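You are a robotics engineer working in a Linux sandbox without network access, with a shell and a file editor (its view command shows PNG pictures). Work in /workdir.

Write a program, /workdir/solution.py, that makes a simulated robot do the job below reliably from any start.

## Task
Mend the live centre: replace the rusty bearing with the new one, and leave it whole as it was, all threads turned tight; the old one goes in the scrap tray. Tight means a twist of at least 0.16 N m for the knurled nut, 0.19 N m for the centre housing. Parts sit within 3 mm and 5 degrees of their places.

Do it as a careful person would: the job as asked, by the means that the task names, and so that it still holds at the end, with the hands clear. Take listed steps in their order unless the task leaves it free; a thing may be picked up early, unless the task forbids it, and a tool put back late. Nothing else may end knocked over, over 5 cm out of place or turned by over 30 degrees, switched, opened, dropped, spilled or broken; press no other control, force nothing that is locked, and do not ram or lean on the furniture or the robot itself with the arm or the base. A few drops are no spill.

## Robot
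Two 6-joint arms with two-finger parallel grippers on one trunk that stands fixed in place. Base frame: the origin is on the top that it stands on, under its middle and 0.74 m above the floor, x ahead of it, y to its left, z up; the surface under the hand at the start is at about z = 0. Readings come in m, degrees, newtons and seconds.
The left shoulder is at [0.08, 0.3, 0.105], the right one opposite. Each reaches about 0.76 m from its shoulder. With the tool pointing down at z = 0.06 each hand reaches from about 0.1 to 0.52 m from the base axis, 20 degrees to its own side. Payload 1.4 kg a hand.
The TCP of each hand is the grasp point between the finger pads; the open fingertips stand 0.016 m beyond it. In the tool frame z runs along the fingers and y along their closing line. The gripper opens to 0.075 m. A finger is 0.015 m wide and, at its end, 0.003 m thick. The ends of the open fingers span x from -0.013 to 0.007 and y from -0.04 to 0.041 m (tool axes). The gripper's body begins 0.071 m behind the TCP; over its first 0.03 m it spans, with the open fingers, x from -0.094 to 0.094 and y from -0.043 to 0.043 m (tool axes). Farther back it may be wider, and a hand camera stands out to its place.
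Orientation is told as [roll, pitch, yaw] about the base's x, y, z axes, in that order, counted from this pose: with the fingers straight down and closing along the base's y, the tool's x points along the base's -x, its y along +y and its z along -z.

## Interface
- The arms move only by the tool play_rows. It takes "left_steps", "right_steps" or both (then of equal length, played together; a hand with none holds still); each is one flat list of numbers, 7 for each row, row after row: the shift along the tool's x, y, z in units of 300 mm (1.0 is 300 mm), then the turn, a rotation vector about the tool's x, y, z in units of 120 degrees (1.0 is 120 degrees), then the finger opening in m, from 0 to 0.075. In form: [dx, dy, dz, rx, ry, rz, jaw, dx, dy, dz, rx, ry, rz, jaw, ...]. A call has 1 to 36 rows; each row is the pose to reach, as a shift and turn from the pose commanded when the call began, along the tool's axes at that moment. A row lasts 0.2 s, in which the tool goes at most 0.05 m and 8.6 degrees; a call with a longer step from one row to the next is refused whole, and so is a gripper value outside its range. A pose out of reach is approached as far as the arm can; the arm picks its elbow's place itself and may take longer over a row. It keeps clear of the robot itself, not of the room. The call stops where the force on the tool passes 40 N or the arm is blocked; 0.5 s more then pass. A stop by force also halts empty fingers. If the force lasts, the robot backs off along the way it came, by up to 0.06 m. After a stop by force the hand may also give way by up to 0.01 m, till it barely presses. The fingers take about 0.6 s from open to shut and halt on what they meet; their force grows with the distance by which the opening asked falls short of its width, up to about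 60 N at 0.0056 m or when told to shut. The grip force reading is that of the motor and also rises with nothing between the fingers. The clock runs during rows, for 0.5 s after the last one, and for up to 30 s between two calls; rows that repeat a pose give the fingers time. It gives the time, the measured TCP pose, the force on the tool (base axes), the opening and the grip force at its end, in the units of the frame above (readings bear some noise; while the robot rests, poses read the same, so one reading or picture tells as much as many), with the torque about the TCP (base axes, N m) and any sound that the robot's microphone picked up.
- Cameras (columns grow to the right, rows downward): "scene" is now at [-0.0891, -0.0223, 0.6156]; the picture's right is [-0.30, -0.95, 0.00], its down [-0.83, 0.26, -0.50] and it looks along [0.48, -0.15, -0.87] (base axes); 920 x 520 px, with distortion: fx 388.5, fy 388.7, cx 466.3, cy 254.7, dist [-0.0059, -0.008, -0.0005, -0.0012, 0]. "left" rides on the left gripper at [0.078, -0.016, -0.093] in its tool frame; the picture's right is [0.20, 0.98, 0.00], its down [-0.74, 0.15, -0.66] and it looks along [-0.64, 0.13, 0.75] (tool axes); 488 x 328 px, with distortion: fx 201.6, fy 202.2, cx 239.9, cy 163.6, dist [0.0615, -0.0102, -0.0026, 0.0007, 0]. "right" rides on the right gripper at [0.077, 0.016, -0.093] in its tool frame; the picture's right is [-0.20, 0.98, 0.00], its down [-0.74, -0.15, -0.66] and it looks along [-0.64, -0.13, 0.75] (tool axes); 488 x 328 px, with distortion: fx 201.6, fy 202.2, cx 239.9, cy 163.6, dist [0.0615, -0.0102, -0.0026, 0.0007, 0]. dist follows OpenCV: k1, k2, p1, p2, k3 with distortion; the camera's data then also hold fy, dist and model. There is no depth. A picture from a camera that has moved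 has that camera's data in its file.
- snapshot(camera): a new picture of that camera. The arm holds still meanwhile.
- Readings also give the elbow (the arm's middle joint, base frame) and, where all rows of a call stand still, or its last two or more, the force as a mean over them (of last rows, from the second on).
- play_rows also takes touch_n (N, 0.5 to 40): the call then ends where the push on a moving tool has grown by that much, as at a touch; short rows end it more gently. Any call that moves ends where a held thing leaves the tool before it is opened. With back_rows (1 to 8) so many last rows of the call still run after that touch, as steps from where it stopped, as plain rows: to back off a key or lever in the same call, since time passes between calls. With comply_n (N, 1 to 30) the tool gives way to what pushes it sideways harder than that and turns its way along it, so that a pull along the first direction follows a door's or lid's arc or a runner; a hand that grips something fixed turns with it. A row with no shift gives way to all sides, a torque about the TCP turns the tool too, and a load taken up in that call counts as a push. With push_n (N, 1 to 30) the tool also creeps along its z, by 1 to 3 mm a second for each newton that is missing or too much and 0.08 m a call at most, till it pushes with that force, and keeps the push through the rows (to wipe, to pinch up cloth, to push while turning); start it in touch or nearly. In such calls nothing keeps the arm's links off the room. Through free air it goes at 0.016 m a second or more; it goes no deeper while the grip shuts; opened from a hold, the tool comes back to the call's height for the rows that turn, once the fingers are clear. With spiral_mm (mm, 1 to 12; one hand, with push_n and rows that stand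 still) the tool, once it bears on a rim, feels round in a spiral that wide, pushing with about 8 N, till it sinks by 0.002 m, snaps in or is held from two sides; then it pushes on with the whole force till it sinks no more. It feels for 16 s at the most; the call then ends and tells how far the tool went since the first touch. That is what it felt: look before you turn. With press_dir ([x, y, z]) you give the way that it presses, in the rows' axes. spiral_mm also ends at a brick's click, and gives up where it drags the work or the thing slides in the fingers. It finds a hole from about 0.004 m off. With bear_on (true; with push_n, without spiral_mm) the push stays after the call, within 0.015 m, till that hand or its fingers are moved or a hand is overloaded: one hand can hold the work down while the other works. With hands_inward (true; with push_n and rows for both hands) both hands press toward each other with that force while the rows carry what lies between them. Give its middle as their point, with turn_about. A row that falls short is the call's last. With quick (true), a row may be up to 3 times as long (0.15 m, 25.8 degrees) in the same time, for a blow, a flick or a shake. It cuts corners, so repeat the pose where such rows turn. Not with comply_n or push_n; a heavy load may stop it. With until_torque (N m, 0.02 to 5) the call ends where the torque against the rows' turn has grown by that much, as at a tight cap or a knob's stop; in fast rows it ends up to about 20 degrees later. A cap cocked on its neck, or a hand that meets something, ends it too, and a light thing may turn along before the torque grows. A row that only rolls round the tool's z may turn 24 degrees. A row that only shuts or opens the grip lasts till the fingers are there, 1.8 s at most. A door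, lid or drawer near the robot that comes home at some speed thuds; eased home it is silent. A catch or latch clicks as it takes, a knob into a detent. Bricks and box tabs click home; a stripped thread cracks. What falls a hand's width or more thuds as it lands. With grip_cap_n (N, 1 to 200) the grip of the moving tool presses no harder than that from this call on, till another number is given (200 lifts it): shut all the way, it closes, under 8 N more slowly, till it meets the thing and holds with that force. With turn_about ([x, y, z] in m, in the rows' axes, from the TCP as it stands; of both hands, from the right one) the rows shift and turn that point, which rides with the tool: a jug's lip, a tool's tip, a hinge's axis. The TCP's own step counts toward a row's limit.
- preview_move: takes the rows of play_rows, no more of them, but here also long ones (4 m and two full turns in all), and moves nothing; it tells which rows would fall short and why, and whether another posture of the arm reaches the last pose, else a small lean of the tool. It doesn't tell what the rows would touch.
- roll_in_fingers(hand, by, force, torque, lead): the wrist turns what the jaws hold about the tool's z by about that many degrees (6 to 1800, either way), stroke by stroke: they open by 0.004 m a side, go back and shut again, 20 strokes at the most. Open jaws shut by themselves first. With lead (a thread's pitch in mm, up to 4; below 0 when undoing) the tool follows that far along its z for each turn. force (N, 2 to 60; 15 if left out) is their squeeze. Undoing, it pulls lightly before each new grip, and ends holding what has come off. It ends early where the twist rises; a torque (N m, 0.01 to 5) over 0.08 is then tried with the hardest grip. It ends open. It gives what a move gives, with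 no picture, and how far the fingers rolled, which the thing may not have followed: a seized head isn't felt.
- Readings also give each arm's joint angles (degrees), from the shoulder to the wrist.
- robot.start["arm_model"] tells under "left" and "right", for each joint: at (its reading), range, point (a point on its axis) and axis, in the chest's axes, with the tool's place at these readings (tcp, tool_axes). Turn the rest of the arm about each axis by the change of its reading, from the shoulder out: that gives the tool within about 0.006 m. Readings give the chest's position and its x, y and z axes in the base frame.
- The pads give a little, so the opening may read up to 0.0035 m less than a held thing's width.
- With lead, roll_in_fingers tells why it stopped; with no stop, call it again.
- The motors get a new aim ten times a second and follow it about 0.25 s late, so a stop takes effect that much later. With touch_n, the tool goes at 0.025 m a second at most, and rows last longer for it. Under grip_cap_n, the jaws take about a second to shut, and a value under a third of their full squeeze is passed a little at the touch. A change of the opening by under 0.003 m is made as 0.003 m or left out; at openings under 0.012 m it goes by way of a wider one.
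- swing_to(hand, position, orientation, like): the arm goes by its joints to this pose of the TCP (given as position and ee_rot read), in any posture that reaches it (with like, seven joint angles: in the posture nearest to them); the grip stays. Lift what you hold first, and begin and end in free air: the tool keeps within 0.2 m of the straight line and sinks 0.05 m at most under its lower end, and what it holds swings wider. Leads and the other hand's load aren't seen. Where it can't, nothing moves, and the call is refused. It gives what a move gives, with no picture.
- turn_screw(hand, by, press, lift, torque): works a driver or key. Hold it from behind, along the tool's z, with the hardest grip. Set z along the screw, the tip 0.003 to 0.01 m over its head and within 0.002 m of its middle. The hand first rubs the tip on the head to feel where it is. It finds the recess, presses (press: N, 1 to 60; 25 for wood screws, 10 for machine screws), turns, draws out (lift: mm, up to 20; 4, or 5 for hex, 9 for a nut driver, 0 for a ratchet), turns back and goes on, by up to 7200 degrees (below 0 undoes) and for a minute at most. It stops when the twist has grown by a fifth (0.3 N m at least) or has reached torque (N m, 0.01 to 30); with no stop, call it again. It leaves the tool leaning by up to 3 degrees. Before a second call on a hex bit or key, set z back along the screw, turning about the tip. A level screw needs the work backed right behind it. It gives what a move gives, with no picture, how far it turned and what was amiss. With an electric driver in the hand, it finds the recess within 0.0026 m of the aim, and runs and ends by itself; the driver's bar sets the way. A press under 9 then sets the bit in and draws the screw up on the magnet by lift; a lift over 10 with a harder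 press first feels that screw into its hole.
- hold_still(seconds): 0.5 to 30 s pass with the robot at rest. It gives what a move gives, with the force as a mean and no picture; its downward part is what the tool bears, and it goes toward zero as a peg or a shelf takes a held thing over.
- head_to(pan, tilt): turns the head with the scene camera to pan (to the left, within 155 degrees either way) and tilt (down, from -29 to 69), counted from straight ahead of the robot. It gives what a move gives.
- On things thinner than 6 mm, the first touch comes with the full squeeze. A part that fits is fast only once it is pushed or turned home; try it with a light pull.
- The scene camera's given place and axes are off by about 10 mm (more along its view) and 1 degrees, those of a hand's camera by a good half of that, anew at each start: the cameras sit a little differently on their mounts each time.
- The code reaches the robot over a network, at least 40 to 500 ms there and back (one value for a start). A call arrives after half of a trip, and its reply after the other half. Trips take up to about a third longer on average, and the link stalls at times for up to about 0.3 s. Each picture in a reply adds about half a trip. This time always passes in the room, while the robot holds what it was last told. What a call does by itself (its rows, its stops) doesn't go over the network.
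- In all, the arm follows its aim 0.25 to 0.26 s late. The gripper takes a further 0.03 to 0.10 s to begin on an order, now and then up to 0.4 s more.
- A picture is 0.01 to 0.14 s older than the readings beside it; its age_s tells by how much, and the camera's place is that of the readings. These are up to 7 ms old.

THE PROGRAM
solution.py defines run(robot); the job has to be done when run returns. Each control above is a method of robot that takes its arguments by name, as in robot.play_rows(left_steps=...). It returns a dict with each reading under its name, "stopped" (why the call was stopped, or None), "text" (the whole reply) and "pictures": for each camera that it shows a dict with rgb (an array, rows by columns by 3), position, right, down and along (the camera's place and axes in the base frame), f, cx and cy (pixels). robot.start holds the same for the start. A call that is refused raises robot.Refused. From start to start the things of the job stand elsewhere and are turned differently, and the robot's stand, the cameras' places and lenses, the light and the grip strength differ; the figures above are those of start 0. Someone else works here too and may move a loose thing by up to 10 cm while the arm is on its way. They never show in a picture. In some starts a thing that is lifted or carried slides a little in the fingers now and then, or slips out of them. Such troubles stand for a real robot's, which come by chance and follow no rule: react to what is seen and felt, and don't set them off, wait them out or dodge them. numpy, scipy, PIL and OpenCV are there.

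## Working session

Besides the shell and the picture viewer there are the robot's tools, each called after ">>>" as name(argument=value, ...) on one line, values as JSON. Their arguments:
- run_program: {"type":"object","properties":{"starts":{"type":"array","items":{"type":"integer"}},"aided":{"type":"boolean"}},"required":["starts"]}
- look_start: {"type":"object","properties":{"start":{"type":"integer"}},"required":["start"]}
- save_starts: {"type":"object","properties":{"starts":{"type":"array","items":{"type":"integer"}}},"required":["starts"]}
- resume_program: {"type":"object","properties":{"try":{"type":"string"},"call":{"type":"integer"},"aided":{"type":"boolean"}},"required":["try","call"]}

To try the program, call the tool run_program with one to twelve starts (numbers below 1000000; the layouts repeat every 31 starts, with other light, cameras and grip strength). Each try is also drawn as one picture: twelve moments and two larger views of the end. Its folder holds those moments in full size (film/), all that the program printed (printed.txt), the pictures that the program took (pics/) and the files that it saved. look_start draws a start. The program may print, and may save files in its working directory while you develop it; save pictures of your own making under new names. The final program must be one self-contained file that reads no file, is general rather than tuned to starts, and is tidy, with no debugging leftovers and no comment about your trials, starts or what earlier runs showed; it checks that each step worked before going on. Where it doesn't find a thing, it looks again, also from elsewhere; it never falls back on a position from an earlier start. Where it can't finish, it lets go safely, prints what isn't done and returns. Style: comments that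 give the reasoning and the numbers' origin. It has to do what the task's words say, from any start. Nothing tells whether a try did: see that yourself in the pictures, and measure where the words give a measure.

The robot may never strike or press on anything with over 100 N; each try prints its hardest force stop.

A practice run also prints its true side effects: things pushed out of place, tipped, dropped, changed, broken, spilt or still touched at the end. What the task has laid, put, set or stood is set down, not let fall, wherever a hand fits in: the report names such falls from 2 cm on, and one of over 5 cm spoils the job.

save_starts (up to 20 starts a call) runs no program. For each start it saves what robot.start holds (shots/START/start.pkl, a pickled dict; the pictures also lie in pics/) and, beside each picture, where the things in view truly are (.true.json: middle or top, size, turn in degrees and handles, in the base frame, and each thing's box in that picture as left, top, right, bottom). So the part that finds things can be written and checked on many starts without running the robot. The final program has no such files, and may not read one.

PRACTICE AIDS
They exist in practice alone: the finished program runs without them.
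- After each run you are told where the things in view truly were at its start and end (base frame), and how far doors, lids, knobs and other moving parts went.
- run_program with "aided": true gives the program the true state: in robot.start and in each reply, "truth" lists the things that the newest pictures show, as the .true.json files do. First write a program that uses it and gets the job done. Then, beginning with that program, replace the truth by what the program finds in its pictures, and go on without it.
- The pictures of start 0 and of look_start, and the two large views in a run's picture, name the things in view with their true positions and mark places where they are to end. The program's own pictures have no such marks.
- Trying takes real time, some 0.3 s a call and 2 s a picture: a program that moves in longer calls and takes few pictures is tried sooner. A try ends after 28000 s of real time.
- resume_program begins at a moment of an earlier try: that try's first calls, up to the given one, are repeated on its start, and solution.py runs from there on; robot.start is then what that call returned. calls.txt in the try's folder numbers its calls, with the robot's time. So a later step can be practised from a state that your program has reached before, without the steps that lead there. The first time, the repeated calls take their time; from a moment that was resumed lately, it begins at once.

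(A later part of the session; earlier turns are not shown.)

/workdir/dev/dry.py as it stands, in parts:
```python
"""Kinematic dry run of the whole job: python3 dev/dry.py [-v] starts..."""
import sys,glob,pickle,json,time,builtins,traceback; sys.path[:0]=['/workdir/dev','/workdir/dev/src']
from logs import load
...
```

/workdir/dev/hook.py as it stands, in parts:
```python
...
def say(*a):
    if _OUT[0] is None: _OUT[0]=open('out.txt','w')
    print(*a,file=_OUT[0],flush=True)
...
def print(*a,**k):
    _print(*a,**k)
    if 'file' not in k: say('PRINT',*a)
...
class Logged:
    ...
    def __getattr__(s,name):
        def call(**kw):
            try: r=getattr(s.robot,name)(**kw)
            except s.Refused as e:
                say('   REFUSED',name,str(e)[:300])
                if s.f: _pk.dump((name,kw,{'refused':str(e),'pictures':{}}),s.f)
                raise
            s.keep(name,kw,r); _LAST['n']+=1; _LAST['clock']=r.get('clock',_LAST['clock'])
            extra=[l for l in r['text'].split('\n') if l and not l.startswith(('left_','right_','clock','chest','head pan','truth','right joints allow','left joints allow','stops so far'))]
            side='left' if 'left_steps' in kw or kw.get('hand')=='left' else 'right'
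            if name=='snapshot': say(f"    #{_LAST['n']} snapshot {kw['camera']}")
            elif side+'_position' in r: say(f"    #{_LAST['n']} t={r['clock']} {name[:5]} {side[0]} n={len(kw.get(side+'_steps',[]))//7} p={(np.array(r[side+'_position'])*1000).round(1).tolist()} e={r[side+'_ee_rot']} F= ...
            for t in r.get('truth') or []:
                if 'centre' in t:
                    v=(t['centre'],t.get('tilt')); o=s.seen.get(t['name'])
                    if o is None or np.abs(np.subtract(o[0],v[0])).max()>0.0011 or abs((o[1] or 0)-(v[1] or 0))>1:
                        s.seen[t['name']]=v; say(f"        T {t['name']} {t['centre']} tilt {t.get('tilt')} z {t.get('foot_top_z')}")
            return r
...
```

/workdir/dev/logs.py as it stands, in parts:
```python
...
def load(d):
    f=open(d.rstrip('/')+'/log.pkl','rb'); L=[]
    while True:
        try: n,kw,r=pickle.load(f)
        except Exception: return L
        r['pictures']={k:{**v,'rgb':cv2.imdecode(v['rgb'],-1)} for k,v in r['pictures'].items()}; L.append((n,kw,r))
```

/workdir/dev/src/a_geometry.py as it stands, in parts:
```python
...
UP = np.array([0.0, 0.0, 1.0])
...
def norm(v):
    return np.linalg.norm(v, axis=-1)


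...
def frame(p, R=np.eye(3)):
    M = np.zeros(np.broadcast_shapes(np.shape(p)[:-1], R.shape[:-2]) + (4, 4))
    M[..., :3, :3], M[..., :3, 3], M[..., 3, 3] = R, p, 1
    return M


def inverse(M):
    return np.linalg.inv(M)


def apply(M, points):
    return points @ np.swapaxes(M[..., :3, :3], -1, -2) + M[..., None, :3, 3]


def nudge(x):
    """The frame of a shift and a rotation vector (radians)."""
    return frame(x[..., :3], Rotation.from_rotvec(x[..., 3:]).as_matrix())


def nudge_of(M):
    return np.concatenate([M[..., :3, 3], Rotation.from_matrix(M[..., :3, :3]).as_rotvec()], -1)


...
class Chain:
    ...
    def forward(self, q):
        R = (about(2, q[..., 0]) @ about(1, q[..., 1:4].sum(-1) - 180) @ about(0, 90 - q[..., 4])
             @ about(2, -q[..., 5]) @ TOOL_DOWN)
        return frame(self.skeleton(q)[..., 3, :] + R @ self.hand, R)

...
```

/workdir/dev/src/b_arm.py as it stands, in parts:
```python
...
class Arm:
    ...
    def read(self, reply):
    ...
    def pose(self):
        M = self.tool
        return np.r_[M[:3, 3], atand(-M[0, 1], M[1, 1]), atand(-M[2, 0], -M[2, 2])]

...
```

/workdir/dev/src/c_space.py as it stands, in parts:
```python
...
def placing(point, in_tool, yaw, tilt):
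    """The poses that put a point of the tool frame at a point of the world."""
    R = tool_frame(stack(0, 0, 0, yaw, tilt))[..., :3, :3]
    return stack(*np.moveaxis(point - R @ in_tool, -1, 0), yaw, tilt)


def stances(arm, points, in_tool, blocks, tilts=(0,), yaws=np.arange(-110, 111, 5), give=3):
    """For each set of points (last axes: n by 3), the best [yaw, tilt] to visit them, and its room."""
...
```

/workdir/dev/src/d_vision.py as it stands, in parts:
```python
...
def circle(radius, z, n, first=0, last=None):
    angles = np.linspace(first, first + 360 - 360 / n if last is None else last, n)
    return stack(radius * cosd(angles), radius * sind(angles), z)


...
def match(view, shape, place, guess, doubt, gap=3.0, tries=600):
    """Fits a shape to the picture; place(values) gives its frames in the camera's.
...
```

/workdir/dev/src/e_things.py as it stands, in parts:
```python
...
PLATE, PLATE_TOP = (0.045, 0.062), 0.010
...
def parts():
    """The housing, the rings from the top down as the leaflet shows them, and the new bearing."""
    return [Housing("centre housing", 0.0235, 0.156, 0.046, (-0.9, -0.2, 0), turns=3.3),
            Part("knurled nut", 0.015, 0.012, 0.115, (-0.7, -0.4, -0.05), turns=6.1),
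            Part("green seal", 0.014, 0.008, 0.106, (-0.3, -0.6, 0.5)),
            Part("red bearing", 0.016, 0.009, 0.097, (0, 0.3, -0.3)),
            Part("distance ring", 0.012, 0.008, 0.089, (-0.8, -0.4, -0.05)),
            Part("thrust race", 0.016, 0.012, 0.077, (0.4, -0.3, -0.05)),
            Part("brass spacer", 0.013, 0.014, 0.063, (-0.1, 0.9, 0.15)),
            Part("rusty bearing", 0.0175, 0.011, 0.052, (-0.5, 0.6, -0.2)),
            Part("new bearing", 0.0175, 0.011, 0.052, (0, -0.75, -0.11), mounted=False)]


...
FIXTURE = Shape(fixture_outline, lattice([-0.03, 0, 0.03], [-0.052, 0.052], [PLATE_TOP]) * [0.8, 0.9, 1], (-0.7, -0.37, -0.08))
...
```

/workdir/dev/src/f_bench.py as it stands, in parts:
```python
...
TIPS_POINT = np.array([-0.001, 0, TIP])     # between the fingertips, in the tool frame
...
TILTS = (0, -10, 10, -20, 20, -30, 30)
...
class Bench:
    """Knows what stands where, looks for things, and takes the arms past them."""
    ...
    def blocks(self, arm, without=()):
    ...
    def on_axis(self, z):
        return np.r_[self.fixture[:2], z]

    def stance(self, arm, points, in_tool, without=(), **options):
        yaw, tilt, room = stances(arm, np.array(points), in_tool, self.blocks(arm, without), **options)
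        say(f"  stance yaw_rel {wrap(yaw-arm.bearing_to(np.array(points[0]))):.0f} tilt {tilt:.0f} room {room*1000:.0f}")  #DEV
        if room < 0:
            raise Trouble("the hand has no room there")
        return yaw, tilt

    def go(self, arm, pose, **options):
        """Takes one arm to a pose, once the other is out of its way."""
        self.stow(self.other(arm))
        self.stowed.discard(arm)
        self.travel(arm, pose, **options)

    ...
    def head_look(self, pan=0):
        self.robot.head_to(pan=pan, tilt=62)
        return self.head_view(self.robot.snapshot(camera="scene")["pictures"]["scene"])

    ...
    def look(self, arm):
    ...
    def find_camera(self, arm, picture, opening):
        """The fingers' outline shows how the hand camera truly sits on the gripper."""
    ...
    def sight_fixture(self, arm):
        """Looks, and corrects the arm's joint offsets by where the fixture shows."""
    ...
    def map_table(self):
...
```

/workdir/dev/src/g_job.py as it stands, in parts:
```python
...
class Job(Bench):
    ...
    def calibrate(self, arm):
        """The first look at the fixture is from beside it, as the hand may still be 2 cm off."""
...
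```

View /workdir/runs/023_start18/film.png

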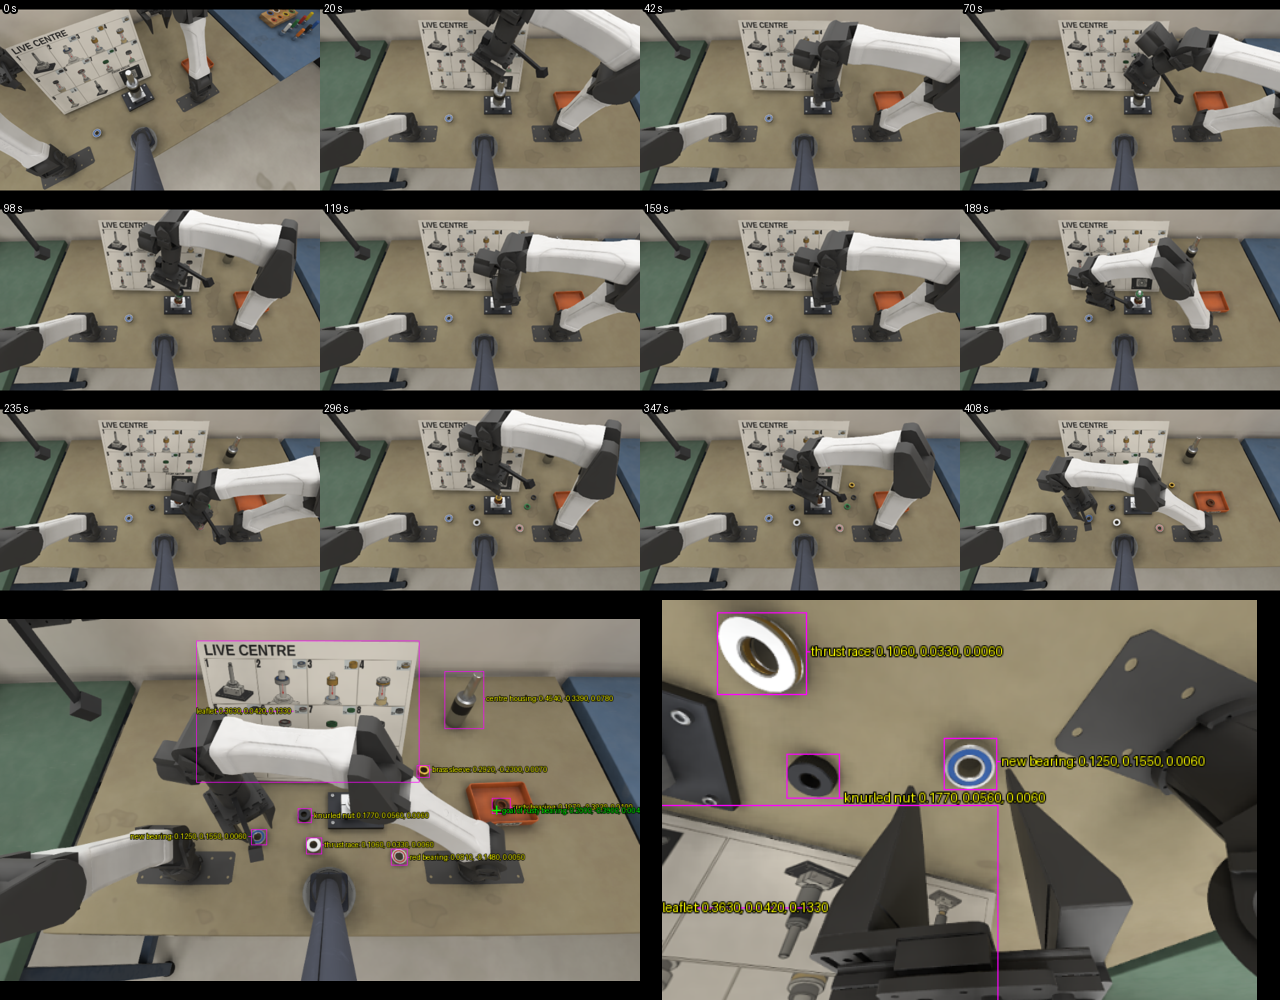

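```bash
cd /workdir; cat dev/logs.py; mkdir -p /tmp/w; cat > dev/fit_err.py <<'EOF'
import sys,builtins,json,glob; sys.path[:0]=['/workdir/dev','/workdir/dev/src']
from logs import load
builtins.say=lambda *a:None; builtins.keep_view=lambda *a:None; builtins.tint_of=lambda *a:''; builtins.check_held=lambda a:None
from g_job import *
from scipy.optimize import least_squares
np.set_printoptions(precision=2,suppress=True,linewidth=200)
L=load(sys.argv[1]); side=sys.argv[2]
class R: start=L[0][2]
b=Bench(R); arm=b.arms[side=='right']; b.find_camera(arm,R.start['pictures'][side],arm.opening); q0=arm.q.copy()
T={t['name']:t for t in L[1][2]['truth']}; fx=np.r_[T['centre housing']['centre'][:2],0]
b.fixture=np.r_[fx,0]; b.free=fx+circle(0.12,0,40)
cams=[];helds=[];last={}
for name,kw,r in L[1:]:
    if 'refused' in r: continue
    if name=='snapshot' and kw['camera']==side:
        class RR:
            def snapshot(camera): return r
        b.robot=RR; v=b.look(arm)
        if norm(arm.pose[:2]-fx[:2])<0.15:
            m=match(v,FIXTURE,lambda x:inverse(v.frame@nudge(x))@frame(fx),np.zeros(6),[.012,.012,.012,.05,.05,.05] if not cams else [.004,.004,.004,.02,.02,.02],gap=4,tries=6000)
            if m.merit>0.8:
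                cams.append((arm.q.copy(),v.frame@nudge(m.values)))
                try: b.sight_fixture(arm)
                except Trouble: pass
    elif side+'_position' in r:
        arm.read(r)
        for t in r.get('truth') or []:
            if 'centre' in t and arm.squeeze>10 and 'housing' not in t['name'] and norm(np.array(t['centre'])-arm.pose[:3])<0.045 and last.get(t['name']) is not None and norm(np.subtract(last[t['name']],t['centre']))>0.004 and t['foot_top_z'][0]>0.015: helds.append((t['name'],arm.q.copy(),np.array(t['centre'])))
            if 'centre' in t: last[t['name']]=t['centre']
print(len(cams),len(helds))
names=sorted({h[0] for h in helds})
def model(x,q): return nudge(np.r_[x[6:9],np.radians(x[9:12])]) , x[:6]
B=frame(np.r_[arm.base,0])
def tool(x,q): return B@nudge(np.r_[x[6:9]/1000,np.radians(x[9:12])])@inverse(B)@arm.chain.forward(q+x[:6])
for label,pri in (('joints',[3]*6+[.01]*6),('+shift',[3]*6+[20]*3+[.01]*3),('+turn',[3]*6+[20]*3+[1]*3)):
    def res(x):
        out=[x[:12]/pri]
        for q,C in cams: out.append(nudge_of(inverse(C)@tool(x,q)@arm.camera)*[1e3,1e3,1e3,57/.4,57/.4,57/.4])
        for n,q,c in helds:
            g=x[12+3*names.index(n):][:3]; out.append((apply(tool(x,q),g[None]/1000)[0]-c)*1000)
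        out.append((x[12:].reshape(-1,3)-[0,0,15]).ravel()/np.tile([3,1,5],len(names)))
        return np.concatenate(out)
    s=least_squares(res,np.zeros(12+3*len(names))); r=s.fun[12:]
    print(label,s.x[:12],'cam rms',np.sqrt((r[:6*len(cams)].reshape(-1,6)**2).mean(0)),'held rms',np.sqrt((r[6*len(cams):][:3*len(helds)].reshape(-1,3)**2).mean(0)))
    print('   sd',np.sqrt(np.diag(np.linalg.inv(s.jac.T@s.jac)))[:12],' err at start',(tool(s.x,q0)-arm.chain.forward(q0))[:3,3]*1000)
EOF
python3 dev/fit_err.py runs/023_start18 right
```

```text
import pickle,cv2,glob
def load(d):
    f=open(d.rstrip('/')+'/log.pkl','rb'); L=[]
    while True:
        try: n,kw,r=pickle.load(f)
        except Exception: return L
        r['pictures']={k:{**v,'rgb':cv2.imdecode(v['rgb'],-1)} for k,v in r['pictures'].items()}; L.append((n,kw,r))
15 23
joints [-3.24  1.45 -1.35  4.17 -1.29 -6.43  0.01 -0.   -0.    0.    0.01 -0.  ] cam rms [1.37 1.67 1.94 1.24 0.95 1.03] held rms [6.17 4.44 0.79]
   sd [0.06 0.08 0.08 0.08 0.09 0.08 0.01 0.01 0.01 0.01 0.01 0.01]  err at start [-11.69 -19.85   0.58]
+shift [-0.   -0.15  0.91  4.08 -1.08 -3.27 19.39 -0.36  0.43 -0.   -0.01 -0.  ] cam rms [1.35 1.06 1.43 0.9  0.79 0.45] held rms [0.93 0.77 1.08]
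   sd [0.11 0.11 0.25 0.26 0.1  0.12 0.5  0.39 1.11 0.01 0.01 0.01]  err at start [-1.08  0.05  2.19]
+turn [-0.48  0.16  1.01  4.01 -2.09 -3.84 21.57 -0.53  0.56 -0.11 -1.21 -0.05] cam rms [0.99 1.01 1.19 0.63 0.8  0.49] held rms [0.53 0.56 0.54]
   sd [0.96 0.29 0.26 0.27 0.16 0.14 0.58 0.46 1.13 0.2  0.19 0.95]  err at start [-1.41 -0.36  7.03]
```

```bash
cd /workdir; cat dev/build.py; cat dev/x2.py; cat > dev/x5.py <<'EOF'
def _x5(robot):
    job=Job(robot); job.map_table(); arm=job.arm; job.calibrate(arm)
    foot=job.on_axis(PLATE_TOP)
    for ahead,tilts,yaws in [((-0.065,0,0.175),(0,10,20),range(-120,-59,10)),((-0.13,0,0.2),(0,10,20,-10),range(-120,-59,10)),((-0.13,0,0.2),(0,10,20,-10),range(-20,21,10)),((-0.13,0,0.2),(0,10,20,-10),range(60,121,10)),((-0.065,0,0.175),(0,10,20),range(60,121,10)),((-0.06,0.1,0.19),(10,0,20),range(-20,21,10)),((-0.06,-0.1,0.19),(10,0,20),range(-20,21,10))]:
        ahead=np.array(ahead)
        try:
            y,t,room=stances(arm,foot[None],ahead,job.blocks(arm),tilts=tilts,yaws=np.array(yaws),give=10)
            if room<0.018: continue
            job.go(arm,placing(foot,ahead,y,t),rest=1); job.look(arm)
        except Trouble as e: say('skip',e)
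    for p in (job.new.spot,job.tray[:3]):
        try:
            job.go(arm,placing(p+0.08*UP,TIPS_POINT,*job.stance(arm,[p+0.08*UP],TIPS_POINT,tilts=TILTS[:3])),rest=1); job.look(arm)
        except Trouble as e: say('skip',e)
_run=_x5
EOF
python3 dev/build.py dev dev/x5.py
```

```text
"""build.py final | dev [extra.py]: joins dev/src/*.py into solution.py"""
import sys,glob,re
mode=sys.argv[1]; out=''
for f in sorted(glob.glob('/workdir/dev/src/[a-z]_*.py')):
    s=open(f).read(); s=re.sub(r'^from [a-z]_\w+ import \*\n','',s,flags=re.M)
    if mode=='final': s=re.sub(r'^.*#DEV\n','',s,flags=re.M)
    out+=s
if mode!='final':
    for f in sys.argv[2:]: out+='\n\n'+open(f).read()
    out+='\n\n'+open('/workdir/dev/hook.py').read()
open('/workdir/solution.py','w').write(out); compile(out,'solution.py','exec'); print(len(out.splitlines()),'lines')
def run(robot):
    job=Job(robot); job.map_table()
1600 lines
```

>>> run_program(starts=[0,1,3,5,9,12,14,17,19,22,27,30], aided=true)

```text
start 0: the program ran to its end; ended at 300 s after 150 calls; force stops 1, the hardest at 40 N; side effects: lc spacer is still touched; picture: runs/024_start0/film.png
truly, at the start (base frame, m): new bearing middle [0.106, 0.034, 0.006], turned -109.0 degrees; centre housing middle [0.14, -0.16, 0.124], turned -90.0 degrees; scrap tray middle [0.15, -0.49, 0.013], turned -88.0 degrees; leaflet middle [0.352, -0.253, 0.133], turned -82.0 degrees
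truly, at the end (base frame, m): new bearing middle [0.106, 0.034, 0.006], turned -109.0 degrees; brass sleeve middle [0.14, -0.16, 0.07], turned -90.0 degrees; thrust race middle [0.14, -0.16, 0.083], turned -86.0 degrees; black distance ring middle [0.28, -0.257, 0.408], turned -101.0 degrees; red bearing middle [0.203, 0.006, 0.005], turned -70.0 degrees; green seal middle [-0.02, -0.161, 0.004], turned 22.0 degrees; knurled nut middle [0.183, -0.051, 0.006], turned 38.0 degrees; centre housing middle [-0.078, -0.376, 0.078], turned -163.0 degrees; rusty bearing middle [0.14, -0.16, 0.058], turned -90.0 degrees; scrap top [0.15, -0.49, 0.004], turned -88.0 degrees; leaflet middle [0.352, -0.253, 0.133], turned -82.0 degrees
Centre housing: the fingers lost it in turning; trying again.
Distance ring: the arm was stopped on its way; trying again.
Distance ring: the arm was stopped on its way; trying again.
Distance ring: the arm was stopped on its way; trying again.
Distance ring: the arm was stopped on its way; trying again.
Distance ring: the arm was stopped on its way; trying again.
Distance ring: the arm was stopped on its way; trying again.
Distance ring: the arm was stopped on its way; trying again.
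Distance ring: the arm was stopped on its way; trying again.
Distance ring: the arm was stopped on its way; trying again.
Distance ring: the arm was stopped on its way; trying again.
Distance ring: the arm was stopped on its way; trying again.
Not done: the distance ring would not go where it belongs.
In letting go: the arm was stopped on its way.

start 1: the program ran to its end; ended at 649 s after 361 calls; force stops 0; side effects: none; picture: runs/024_start1/film.png
truly, at the start (base frame, m): new bearing middle [0.225, 0.278, 0.006], turned 112.0 degrees; centre housing middle [0.19, 0.19, 0.124], turned -90.0 degrees; scrap top [0.2, -0.14, 0.004], turned -88.0 degrees; leaflet middle [0.468, 0.167, 0.133], turned -84.0 degrees; scrap tray middle [0.2, -0.14, 0.013], turned -88.0 degrees
truly, at the end (base frame, m): new bearing middle [0.225, 0.278, 0.006], turned 112.0 degrees; brass sleeve middle [0.213, 0.331, 0.007], turned 2.0 degrees; thrust race middle [0.252, 0.059, 0.006], turned -100.0 degrees; black distance ring middle [0.117, 0.084, 0.004], turned -94.0 degrees; red bearing middle [0.296, 0.129, 0.005], turned -113.0 degrees; green seal middle [0.074, 0.148, 0.004], turned -103.0 degrees; knurled nut middle [0.193, 0.079, 0.006], turned 142.0 degrees; centre housing middle [0.197, 0.484, 0.078], turned -58.0 degrees; rusty bearing middle [0.195, -0.141, 0.01], turned -17.0 degrees; scrap top [0.2, -0.14, 0.004], turned -88.0 degrees; leaflet middle [0.468, 0.167, 0.133], turned -84.0 degrees; scrap tray middle [0.2, -0.14, 0.013], turned -88.0 degrees
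Looking for the new bearing.
Looking for the new bearing.
Looking for the new bearing.
Looking for the new bearing.
New bearing: it is not where it seemed to be; trying again.
Looking for the new bearing.
Looking for the new bearing.
New bearing: it is not where it seemed to be; trying again.
Looking for the new bearing.
Looking for the new bearing.
New bearing: it is not where it seemed to be; trying again.
Looking for the new bearing.
New bearing: it is not where it seemed to be; trying again.
Looking for the new bearing.
Looking for the new bearing.
New bearing: it is not where it seemed to be; trying again.
Looking for the new bearing.
Looking for the new bearing.
Looking for the new bearing.
New bearing: it is not where it seemed to be; trying again.
Looking for the new bearing.
Looking for the new bearing.
Looking for the new bearing.
Looking for the new bearing.
New bearing: it is not where it seemed to be; trying again.
Looking for the new bearing.
Looking for the new bearing.
Looking for the new bearing.
New bearing: it is not where it seemed to be; trying again.
Looking for the new bearing.
Looking for the new bearing.
Looking for the new bearing.
New bearing: it is not where it seemed to be; trying again.
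Looking for the new bearing.
Looking for the new bearing.
Looking for the new bearing.
New bearing: it is not where it seemed to be; trying again.
Looking for the new bearing.
Looking for the new bearing.
Looking for the new bearing.
New bearing: it is not where it seemed to be; trying again.
Looking for the new bearing.
Looking for the new bearing.
Looking for the new bearing.
Looking for the new bearing.
New bearing: it is not where it seemed to be; trying again.
Not done: the new bearing would not go where it belongs.

start 3: the program ran to its end; ended at 802 s after 385 calls; force stops 0; side effects: none; picture: runs/024_start3/film.png
truly, at the start (base frame, m): new bearing middle [0.205, 0.2, 0.006], turned 61.0 degrees; centre housing middle [0.19, 0.09, 0.124], turned -90.0 degrees; scrap top [0.2, -0.24, 0.004], turned -88.0 degrees; scrap tray middle [0.2, -0.24, 0.013], turned -88.0 degrees; leaflet middle [0.479, -0.049, 0.133], turned -99.0 degrees
truly, at the end (base frame, m): new bearing middle [0.205, 0.2, 0.006], turned 61.0 degrees; brass sleeve middle [0.119, -0.038, 0.007], turned -110.0 degrees; thrust race middle [0.076, 0.156, 0.006], turned -60.0 degrees; black distance ring middle [0.252, -0.046, 0.004], turned -86.0 degrees; red bearing middle [0.283, 0.191, 0.005], turned -56.0 degrees; green seal middle [0.193, -0.028, 0.004], turned -102.0 degrees; knurled nut middle [0.284, 0.03, 0.006], turned 162.0 degrees; centre housing middle [0.22, 0.382, 0.078], turned -1.0 degrees; rusty bearing middle [0.18, -0.086, 0.006], turned -104.0 degrees; scrap top [0.2, -0.24, 0.004], turned -88.0 degrees; scrap tray middle [0.2, -0.24, 0.013], turned -88.0 degrees; leaflet middle [0.479, -0.049, 0.133], turned -99.0 degrees
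Looking for the rusty bearing.
Looking for the rusty bearing.
Looking for the rusty bearing.
Looking for the rusty bearing.
Rusty bearing: it is not where it seemed to be; trying again.
Looking for the rusty bearing.
Looking for the rusty bearing.
Looking for the rusty bearing.
Looking for the rusty bearing.
Rusty bearing: it is not where it seemed to be; trying again.
Looking for the rusty bearing.
Looking for the rusty bearing.
Looking for the rusty bearing.
Looking for the rusty bearing.
Rusty bearing: it is not where it seemed to be; trying again.
Looking for the rusty bearing.
Looking for the rusty bearing.
Looking for the rusty bearing.
Looking for the rusty bearing.
Rusty bearing: it is not where it seemed to be; trying again.
Looking for the rusty bearing.
Looking for the rusty bearing.
Looking for the rusty bearing.
Looking for the rusty bearing.
Rusty bearing: it is not where it seemed to be; trying again.
Looking for the rusty bearing.
Looking for the rusty bearing.
Looking for the rusty bearing.
Looking for the rusty bearing.
Rusty bearing: it is not where it seemed to be; trying again.
Looking for the rusty bearing.
Looking for the rusty bearing.
Looking for the rusty bearing.
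Looking for the rusty bearing.
Rusty bearing: it is not where it seemed to be; trying again.
Looking for the rusty bearing.
Looking for the rusty bearing.
Looking for the rusty bearing.
Looking for the rusty bearing.
Rusty bearing: it is not where it seemed to be; trying again.
Looking for the rusty bearing.
Looking for the rusty bearing.
Looking for the rusty bearing.
Looking for the rusty bearing.
Rusty bearing: it is not where it seemed to be; trying again.
Looking for the rusty bearing.
Looking for the rusty bearing.
Looking for the rusty bearing.
Looking for the rusty bearing.
Rusty bearing: it is not where it seemed to be; trying again.
Not done: the rusty bearing would not go where it belongs.

start 5: the program ran to its end; ended at 465 s after 247 calls; force stops 2, the hardest at 40 N; side effects: none; picture: runs/024_start5/film.png
truly, at the start (base frame, m): new bearing middle [0.175, 0.037, 0.006], turned 51.0 degrees; centre housing middle [0.19, -0.21, 0.124], turned -90.0 degrees; scrap top [0.2, -0.54, 0.004], turned -88.0 degrees; leaflet middle [0.442, -0.198, 0.133], turned -87.0 degrees; scrap tray middle [0.2, -0.54, 0.013], turned -88.0 degrees
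truly, at the end (base frame, m): new bearing middle [0.188, 0.027, 0.006], turned 63.0 degrees; brass sleeve middle [0.287, -0.353, 0.007], turned 177.0 degrees; thrust race middle [0.12, -0.081, 0.006], turned -86.0 degrees; black distance ring middle [0.266, -0.094, 0.004], turned -41.0 degrees; red bearing middle [0.074, -0.142, 0.005], turned -73.0 degrees; green seal middle [0.209, -0.339, 0.004], turned -175.0 degrees; knurled nut middle [0.188, -0.095, 0.006], turned -137.0 degrees; centre housing middle [0.408, -0.505, 0.078], turned 131.0 degrees; rusty bearing middle [0.201, -0.539, 0.01], turned -173.0 degrees; scrap top [0.2, -0.54, 0.004], turned -88.0 degrees; leaflet middle [0.442, -0.198, 0.133], turned -87.0 degrees
New bearing: a finger came down on something; trying again.
New bearing: a finger came down on something; trying again.
New bearing: a finger came down on something; trying again.
New bearing: a finger came down on something; trying again.
New bearing: a finger came down on something; trying again.
Looking for the new bearing.
Looking for the new bearing.
New bearing: a finger came down on something; trying again.
New bearing: a finger came down on something; trying again.
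New bearing: a finger came down on something; trying again.
New bearing: a finger came down on something; trying again.
New bearing: a finger came down on something; trying again.
New bearing: a finger came down on something; trying again.
Looking for the new bearing.
New bearing: a finger came down on something; trying again.
Not done: the new bearing would not go where it belongs.

start 9: the program ran to its end; ended at 509 s after 253 calls; force stops 0; side effects: none; picture: runs/024_start9/film.png
truly, at the start (base frame, m): new bearing middle [0.135, 0.129, 0.006], turned 16.0 degrees; centre housing middle [0.19, -0.06, 0.124], turned -90.0 degrees; scrap tray middle [0.2, -0.39, 0.013], turned -88.0 degrees; leaflet middle [0.419, -0.011, 0.133], turned -94.0 degrees
truly, at the end (base frame, m): new bearing middle [0.162, 0.109, 0.006], turned 27.0 degrees; brass sleeve middle [0.242, -0.237, 0.007], turned 168.0 degrees; thrust race middle [0.118, 0.038, 0.006], turned -77.0 degrees; black distance ring middle [0.265, 0.044, 0.004], turned -68.0 degrees; red bearing middle [0.076, -0.155, 0.005], turned -121.0 degrees; green seal middle [0.194, -0.193, 0.004], turned 149.0 degrees; knurled nut middle [0.192, 0.058, 0.006], turned 133.0 degrees; centre housing middle [0.426, -0.307, 0.078], turned -176.0 degrees; rusty bearing middle [0.191, -0.39, 0.01], turned 145.0 degrees; scrap top [0.195, -0.393, 0.004], turned -88.0 degrees; leaflet middle [0.419, -0.011, 0.133], turned -94.0 degrees; scrap tray middle [0.195, -0.393, 0.013], turned -88.0 degrees
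New bearing: a finger came down on something; trying again.
New bearing: a finger came down on something; trying again.
New bearing: a finger came down on something; trying again.
New bearing: a finger came down on something; trying again.
Looking for the new bearing.
New bearing: a finger came down on something; trying again.
New bearing: a finger came down on something; trying again.
New bearing: a finger came down on something; trying again.
New bearing: a finger came down on something; trying again.
New bearing: a finger came down on something; trying again.
New bearing: a finger came down on something; trying again.
New bearing: a finger came down on something; trying again.
New bearing: a finger came down on something; trying again.
Not done: the new bearing would not go where it belongs.

start 12: the program ran to its end; ended at 475 s after 269 calls; force stops 1, the hardest at 40 N; side effects: none; picture: runs/024_start12/film.png
truly, at the start (base frame, m): new bearing middle [0.287, -0.085, 0.006], turned -60.0 degrees; centre housing middle [0.19, -0.16, 0.124], turned -90.0 degrees; leaflet middle [0.448, -0.104, 0.133], turned -88.0 degrees; scrap tray middle [0.2, -0.49, 0.013], turned -88.0 degrees
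truly, at the end (base frame, m): new bearing middle [0.303, -0.08, 0.006], turned -53.0 degrees; brass sleeve middle [0.279, -0.307, 0.007], turned 163.0 degrees; thrust race middle [0.147, -0.002, 0.006], turned -43.0 degrees; black distance ring middle [0.191, 0.026, 0.004], turned -80.0 degrees; red bearing middle [0.071, -0.135, 0.005], turned -82.0 degrees; green seal middle [0.22, -0.289, 0.004], turned -161.0 degrees; knurled nut middle [0.193, -0.049, 0.006], turned 171.0 degrees; centre housing middle [0.447, -0.418, 0.078], turned 84.0 degrees; rusty bearing middle [0.19, -0.49, 0.01], turned 174.0 degrees; scrap top [0.196, -0.493, 0.004], turned -88.0 degrees; leaflet middle [0.448, -0.104, 0.133], turned -88.0 degrees
Centre housing: the fingers lost it in turning; trying again.
New bearing: a finger came down on something; trying again.
New bearing: a finger came down on something; trying again.
New bearing: a finger came down on something; trying again.
New bearing: a finger came down on something; trying again.
Looking for the new bearing.
New bearing: a finger came down on something; trying again.
Looking for the new bearing.
New bearing: it is not where it seemed to be; trying again.
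Looking for the new bearing.
Looking for the new bearing.
New bearing: it is not where it seemed to be; trying again.
New bearing: it is not where it seemed to be; trying again.
Looking for the new bearing.
New bearing: it is not where it seemed to be; trying again.
Looking for the new bearing.
New bearing: it is not where it seemed to be; trying again.
New bearing: a finger came down on something; trying again.
Looking for the new bearing.
New bearing: a finger came down on something; trying again.
Not done: the new bearing would not go where it belongs.

start 14: the program ran to its end; ended at 316 s after 165 calls; force stops 0; side effects: none; picture: runs/024_start14/film.png
truly, at the start (base frame, m): new bearing middle [0.081, 0.091, 0.006], turned -179.0 degrees; centre housing middle [0.19, 0.09, 0.124], turned -90.0 degrees; scrap top [0.2, -0.24, 0.004], turned -88.0 degrees; leaflet middle [0.444, 0.205, 0.133], turned -70.0 degrees; scrap tray middle [0.2, -0.24, 0.013], turned -88.0 degrees
truly, at the end (base frame, m): new bearing middle [0.081, 0.091, 0.006], turned -179.0 degrees; brass sleeve middle [0.046, 0.153, 0.007], turned 130.0 degrees; thrust race middle [0.115, -0.04, 0.006], turned -125.0 degrees; black distance ring middle [0.251, -0.042, 0.004], turned -110.0 degrees; red bearing middle [0.225, 0.207, 0.005], turned -8.0 degrees; green seal middle [0.191, -0.025, 0.004], turned -101.0 degrees; knurled nut middle [0.282, 0.03, 0.006], turned 100.0 degrees; centre housing middle [0.219, 0.386, 0.078], turned 0.0 degrees; rusty bearing middle [0.19, 0.09, 0.058], turned -93.0 degrees; scrap top [0.2, -0.24, 0.004], turned -88.0 degrees; leaflet middle [0.444, 0.205, 0.133], turned -70.0 degrees; scrap tray middle [0.2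, -0.24, 0.013], turned -88.0 degrees
Centre housing: the fingers lost it in turning; trying again.
Brass spacer: the arm was stopped on its way; trying again.
Brass spacer: the arm was stopped on its way; trying again.
Brass spacer: the arm was stopped on its way; trying again.
Brass spacer: the arm was stopped on its way; trying again.
Brass spacer: the arm was stopped on its way; trying again.
Brass spacer: the arm was stopped on its way; trying again.
Brass spacer: the arm was stopped on its way; trying again.
Brass spacer: the arm was stopped on its way; trying again.
Brass spacer: the arm was stopped on its way; trying again.
Brass spacer: the arm was stopped on its way; trying again.
Brass spacer: the arm was stopped on its way; trying again.
Not done: the brass spacer would not go where it belongs.

start 17: the program ran to its end; ended at 553 s after 280 calls; force stops 0; side effects: none; picture: runs/024_start17/film.png
truly, at the start (base frame, m): new bearing middle [0.226, -0.168, 0.006], turned 93.0 degrees; centre housing middle [0.14, -0.16, 0.124], turned -90.0 degrees; scrap top [0.15, -0.49, 0.004], turned -88.0 degrees; leaflet middle [0.404, -0.039, 0.133], turned -82.0 degrees; scrap tray middle [0.15, -0.49, 0.013], turned -88.0 degrees
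truly, at the end (base frame, m): new bearing middle [0.246, -0.154, 0.017], turned 136.0 degrees; brass sleeve middle [0.255, -0.106, 0.007], turned -23.0 degrees; thrust race middle [0.158, -0.003, 0.006], turned -79.0 degrees; black distance ring middle [0.221, -0.275, 0.004], turned -179.0 degrees; red bearing middle [0.008, -0.169, 0.005], turned 14.0 degrees; green seal middle [0.205, -0.057, 0.004], turned -117.0 degrees; knurled nut middle [0.115, -0.05, 0.006], turned 155.0 degrees; centre housing middle [-0.005, -0.434, 0.078], turned -108.0 degrees; rusty bearing middle [0.142, -0.482, 0.01], turned 136.0 degrees; scrap top [0.147, -0.491, 0.004], turned -88.0 degrees; leaflet middle [0.404, -0.039, 0.133], turned -82.0 degrees
Centre housing: the fingers lost it in turning; trying again.
New bearing: it is not where it seemed to be; trying again.
Looking for the new bearing.
New bearing: it is not where it seemed to be; trying again.
Looking for the new bearing.
New bearing: it is not where it seemed to be; trying again.
Looking for the new bearing.
New bearing: it is not where it seemed to be; trying again.
New bearing: a finger came down on something; trying again.
Looking for the new bearing.
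New bearing: a finger came down on something; trying again.
Looking for the new bearing.
Looking for the new bearing.
New bearing: it is not where it seemed to be; trying again.
New bearing: a finger came down on something; trying again.
New bearing: a finger came down on something; trying again.
Looking for the new bearing.
New bearing: a finger came down on something; trying again.
New bearing: a finger came down on something; trying again.
New bearing: a finger came down on something; trying again.
Not done: the new bearing would not go where it belongs.

start 19: the program ran to its end; ended at 450 s after 242 calls; force stops 12, the hardest at 48 N; side effects: none; picture: runs/024_start19/film.png
truly, at the start (base frame, m): new bearing middle [0.01, -0.108, 0.006], turned 46.0 degrees; centre housing middle [0.212, -0.156, 0.124], turned -45.0 degrees; scrap top [0.453, -0.382, 0.004], turned -43.0 degrees; scrap tray middle [0.453, -0.382, 0.013], turned -43.0 degrees; leaflet middle [0.306, 0.046, 0.133], turned -43.0 degrees
truly, at the end (base frame, m): new bearing middle [0.01, -0.098, 0.006], turned 45.0 degrees; brass sleeve middle [0.434, -0.223, 0.007], turned -50.0 degrees; thrust race middle [0.342, -0.302, 0.006], turned -32.0 degrees; black distance ring middle [0.281, -0.325, 0.004], turned -125.0 degrees; red bearing middle [0.205, -0.315, 0.005], turned -30.0 degrees; green seal middle [0.089, -0.095, 0.004], turned -67.0 degrees; knurled nut middle [0.262, -0.27, 0.006], turned -174.0 degrees; centre housing middle [0.253, -0.491, 0.078], turned 170.0 degrees; rusty bearing middle [0.448, -0.386, 0.01], turned -22.0 degrees; scrap top [0.453, -0.382, 0.004], turned -43.0 degrees; leaflet middle [0.306, 0.046, 0.133], turned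 -43.0 degrees
New bearing: a finger came down on something; trying again.
New bearing: a finger came down on something; trying again.
Looking for the new bearing.
Looking for the new bearing.
New bearing: a finger came down on something; trying again.
New bearing: a finger came down on something; trying again.
New bearing: a finger came down on something; trying again.
New bearing: a finger came down on something; trying again.
New bearing: a finger came down on something; trying again.
New bearing: a finger came down on something; trying again.
New bearing: a finger came down on something; trying again.
New bearing: a finger came down on something; trying again.
New bearing: the arm was stopped on its way; trying again.
Looking for the new bearing.
New bearing: a finger came down on something; trying again.
Not done: the new bearing would not go where it belongs.

start 22: the program ran to its end; ended at 637 s after 301 calls; force stops 0; side effects: none; picture: runs/024_start22/film.png
truly, at the start (base frame, m): new bearing middle [0.137, 0.081, 0.006], turned -164.0 degrees; centre housing middle [0.19, 0.19, 0.124], turned -90.0 degrees; scrap top [0.2, -0.14, 0.004], turned -88.0 degrees; leaflet middle [0.438, 0.245, 0.133], turned -107.0 degrees; scrap tray middle [0.2, -0.14, 0.013], turned -88.0 degrees
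truly, at the end (base frame, m): new bearing middle [0.139, 0.059, 0.006], turned -165.0 degrees; brass sleeve middle [0.272, 0.033, 0.007], turned -144.0 degrees; thrust race middle [0.281, 0.339, 0.006], turned -8.0 degrees; black distance ring middle [0.198, 0.021, 0.004], turned -111.0 degrees; red bearing middle [0.218, 0.31, 0.005], turned -16.0 degrees; green seal middle [0.077, 0.142, 0.004], turned -105.0 degrees; knurled nut middle [0.211, 0.081, 0.006], turned 177.0 degrees; centre housing middle [0.177, 0.52, 0.078], turned -91.0 degrees; rusty bearing middle [0.2, -0.142, 0.01], turned -9.0 degrees; scrap top [0.204, -0.145, 0.004], turned -88.0 degrees; leaflet middle [0.438, 0.245, 0.133], turned -107.0 degrees; scrap tray middle [0.204, -0.145, 0.013], turned -88.0 degrees
Looking again: the fixture does not show in the hand camera.
Looking for the new bearing.
New bearing: it is not where it seemed to be; trying again.
Looking for the new bearing.
New bearing: it is not where it seemed to be; trying again.
Looking for the new bearing.
New bearing: it is not where it seemed to be; trying again.
Looking for the new bearing.
New bearing: it is not where it seemed to be; trying again.
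Looking for the new bearing.
Looking for the new bearing.
New bearing: it is not where it seemed to be; trying again.
New bearing: it is not where it seemed to be; trying again.
Looking for the new bearing.
New bearing: it is not where it seemed to be; trying again.
Looking for the new bearing.
New bearing: it is not where it seemed to be; trying again.
Looking for the new bearing.
New bearing: it is not where it seemed to be; trying again.
New bearing: it is not where it seemed to be; trying again.
Looking for the new bearing.
New bearing: a finger came down on something; trying again.
Looking for the new bearing.
New bearing: a finger came down on something; trying again.
Not done: the new bearing would not go where it belongs.

start 27: the program ran to its end; ended at 425 s after 242 calls; force stops 2, the hardest at 40 N; side effects: none; picture: runs/024_start27/film.png
truly, at the start (base frame, m): new bearing middle [0.167, 0.083, 0.006], turned -175.0 degrees; centre housing middle [0.19, -0.11, 0.124], turned -90.0 degrees; leaflet middle [0.45, -0.21, 0.133], turned -84.0 degrees; scrap tray middle [0.2, -0.44, 0.013], turned -88.0 degrees
truly, at the end (base frame, m): new bearing middle [0.167, 0.083, 0.006], turned -175.0 degrees; brass sleeve middle [0.247, 0.063, 0.007], turned -79.0 degrees; thrust race middle [0.049, -0.157, 0.006], turned -106.0 degrees; black distance ring middle [0.284, -0.222, 0.004], turned -65.0 degrees; red bearing middle [0.268, -0.001, 0.005], turned -56.0 degrees; green seal middle [0.208, -0.235, 0.004], turned -146.0 degrees; knurled nut middle [0.174, -0.003, 0.006], turned 144.0 degrees; centre housing middle [0.42, -0.494, 0.078], turned 164.0 degrees; rusty bearing middle [0.202, -0.436, 0.01], turned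 169.0 degrees; scrap top [0.204, -0.436, 0.004], turned -88.0 degrees; leaflet middle [0.45, -0.21, 0.133], turned -84.0 degrees
New bearing: a finger came down on something; trying again.
New bearing: a finger came down on something; trying again.
New bearing: a finger came down on something; trying again.
New bearing: a finger came down on something; trying again.
New bearing: a finger came down on something; trying again.
New bearing: a finger came down on something; trying again.
New bearing: a finger came down on something; trying again.
New bearing: a finger came down on something; trying again.
New bearing: a finger came down on something; trying again.
New bearing: a finger came down on something; trying again.
Looking for the new bearing.
Looking for the new bearing.
New bearing: a finger came down on something; trying again.
New bearing: a finger came down on something; trying again.
Not done: the new bearing would not go where it belongs.

start 30: the program ran to its end; ended at 370 s after 181 calls; force stops 0; side effects: none; picture: runs/024_start30/film.png
truly, at the start (base frame, m): new bearing middle [0.066, -0.137, 0.006], turned 152.0 degrees; centre housing middle [0.141, -0.085, 0.124], turned -45.0 degrees; scrap top [0.382, -0.311, 0.004], turned -43.0 degrees; scrap tray middle [0.382, -0.311, 0.013], turned -43.0 degrees; leaflet middle [0.254, 0.074, 0.133], turned -31.0 degrees
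truly, at the end (base frame, m): new bearing middle [0.066, -0.137, 0.006], turned 152.0 degrees; brass sleeve middle [-0.067, -0.173, 0.007], turned -37.0 degrees; thrust race middle [0.226, -0.283, 0.006], turned -134.0 degrees; black distance ring middle [-0.052, -0.11, 0.004], turned 69.0 degrees; red bearing middle [0.308, -0.168, 0.005], turned -133.0 degrees; green seal middle [0.251, -0.209, 0.004], turned -85.0 degrees; knurled nut middle [0.187, -0.204, 0.006], turned -48.0 degrees; centre housing middle [0.181, -0.386, 0.078], turned 59.0 degrees; rusty bearing middle [0.372, -0.303, 0.01], turned -111.0 degrees; scrap top [0.382, -0.304, 0.004], turned -43.0 degrees; leaflet middle [0.254, 0.074, 0.133], turned -31.0 degrees; scrap tray middle [0.382, -0.304, 0.013], turned -43.0 degrees
New bearing: the arm was stopped on its way; trying again.
New bearing: the arm was stopped on its way; trying again.
New bearing: the arm was stopped on its way; trying again.
New bearing: the arm was stopped on its way; trying again.
New bearing: the hand has no room there; trying again.
New bearing: the hand has no room there; trying again.
New bearing: the hand has no room there; trying again.
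New bearing: the hand has no room there; trying again.
New bearing: the hand has no room there; trying again.
New bearing: the hand has no room there; trying again.
New bearing: the hand has no room there; trying again.
New bearing: the hand has no room there; trying again.
Not done: the new bearing would not go where it belongs.
```

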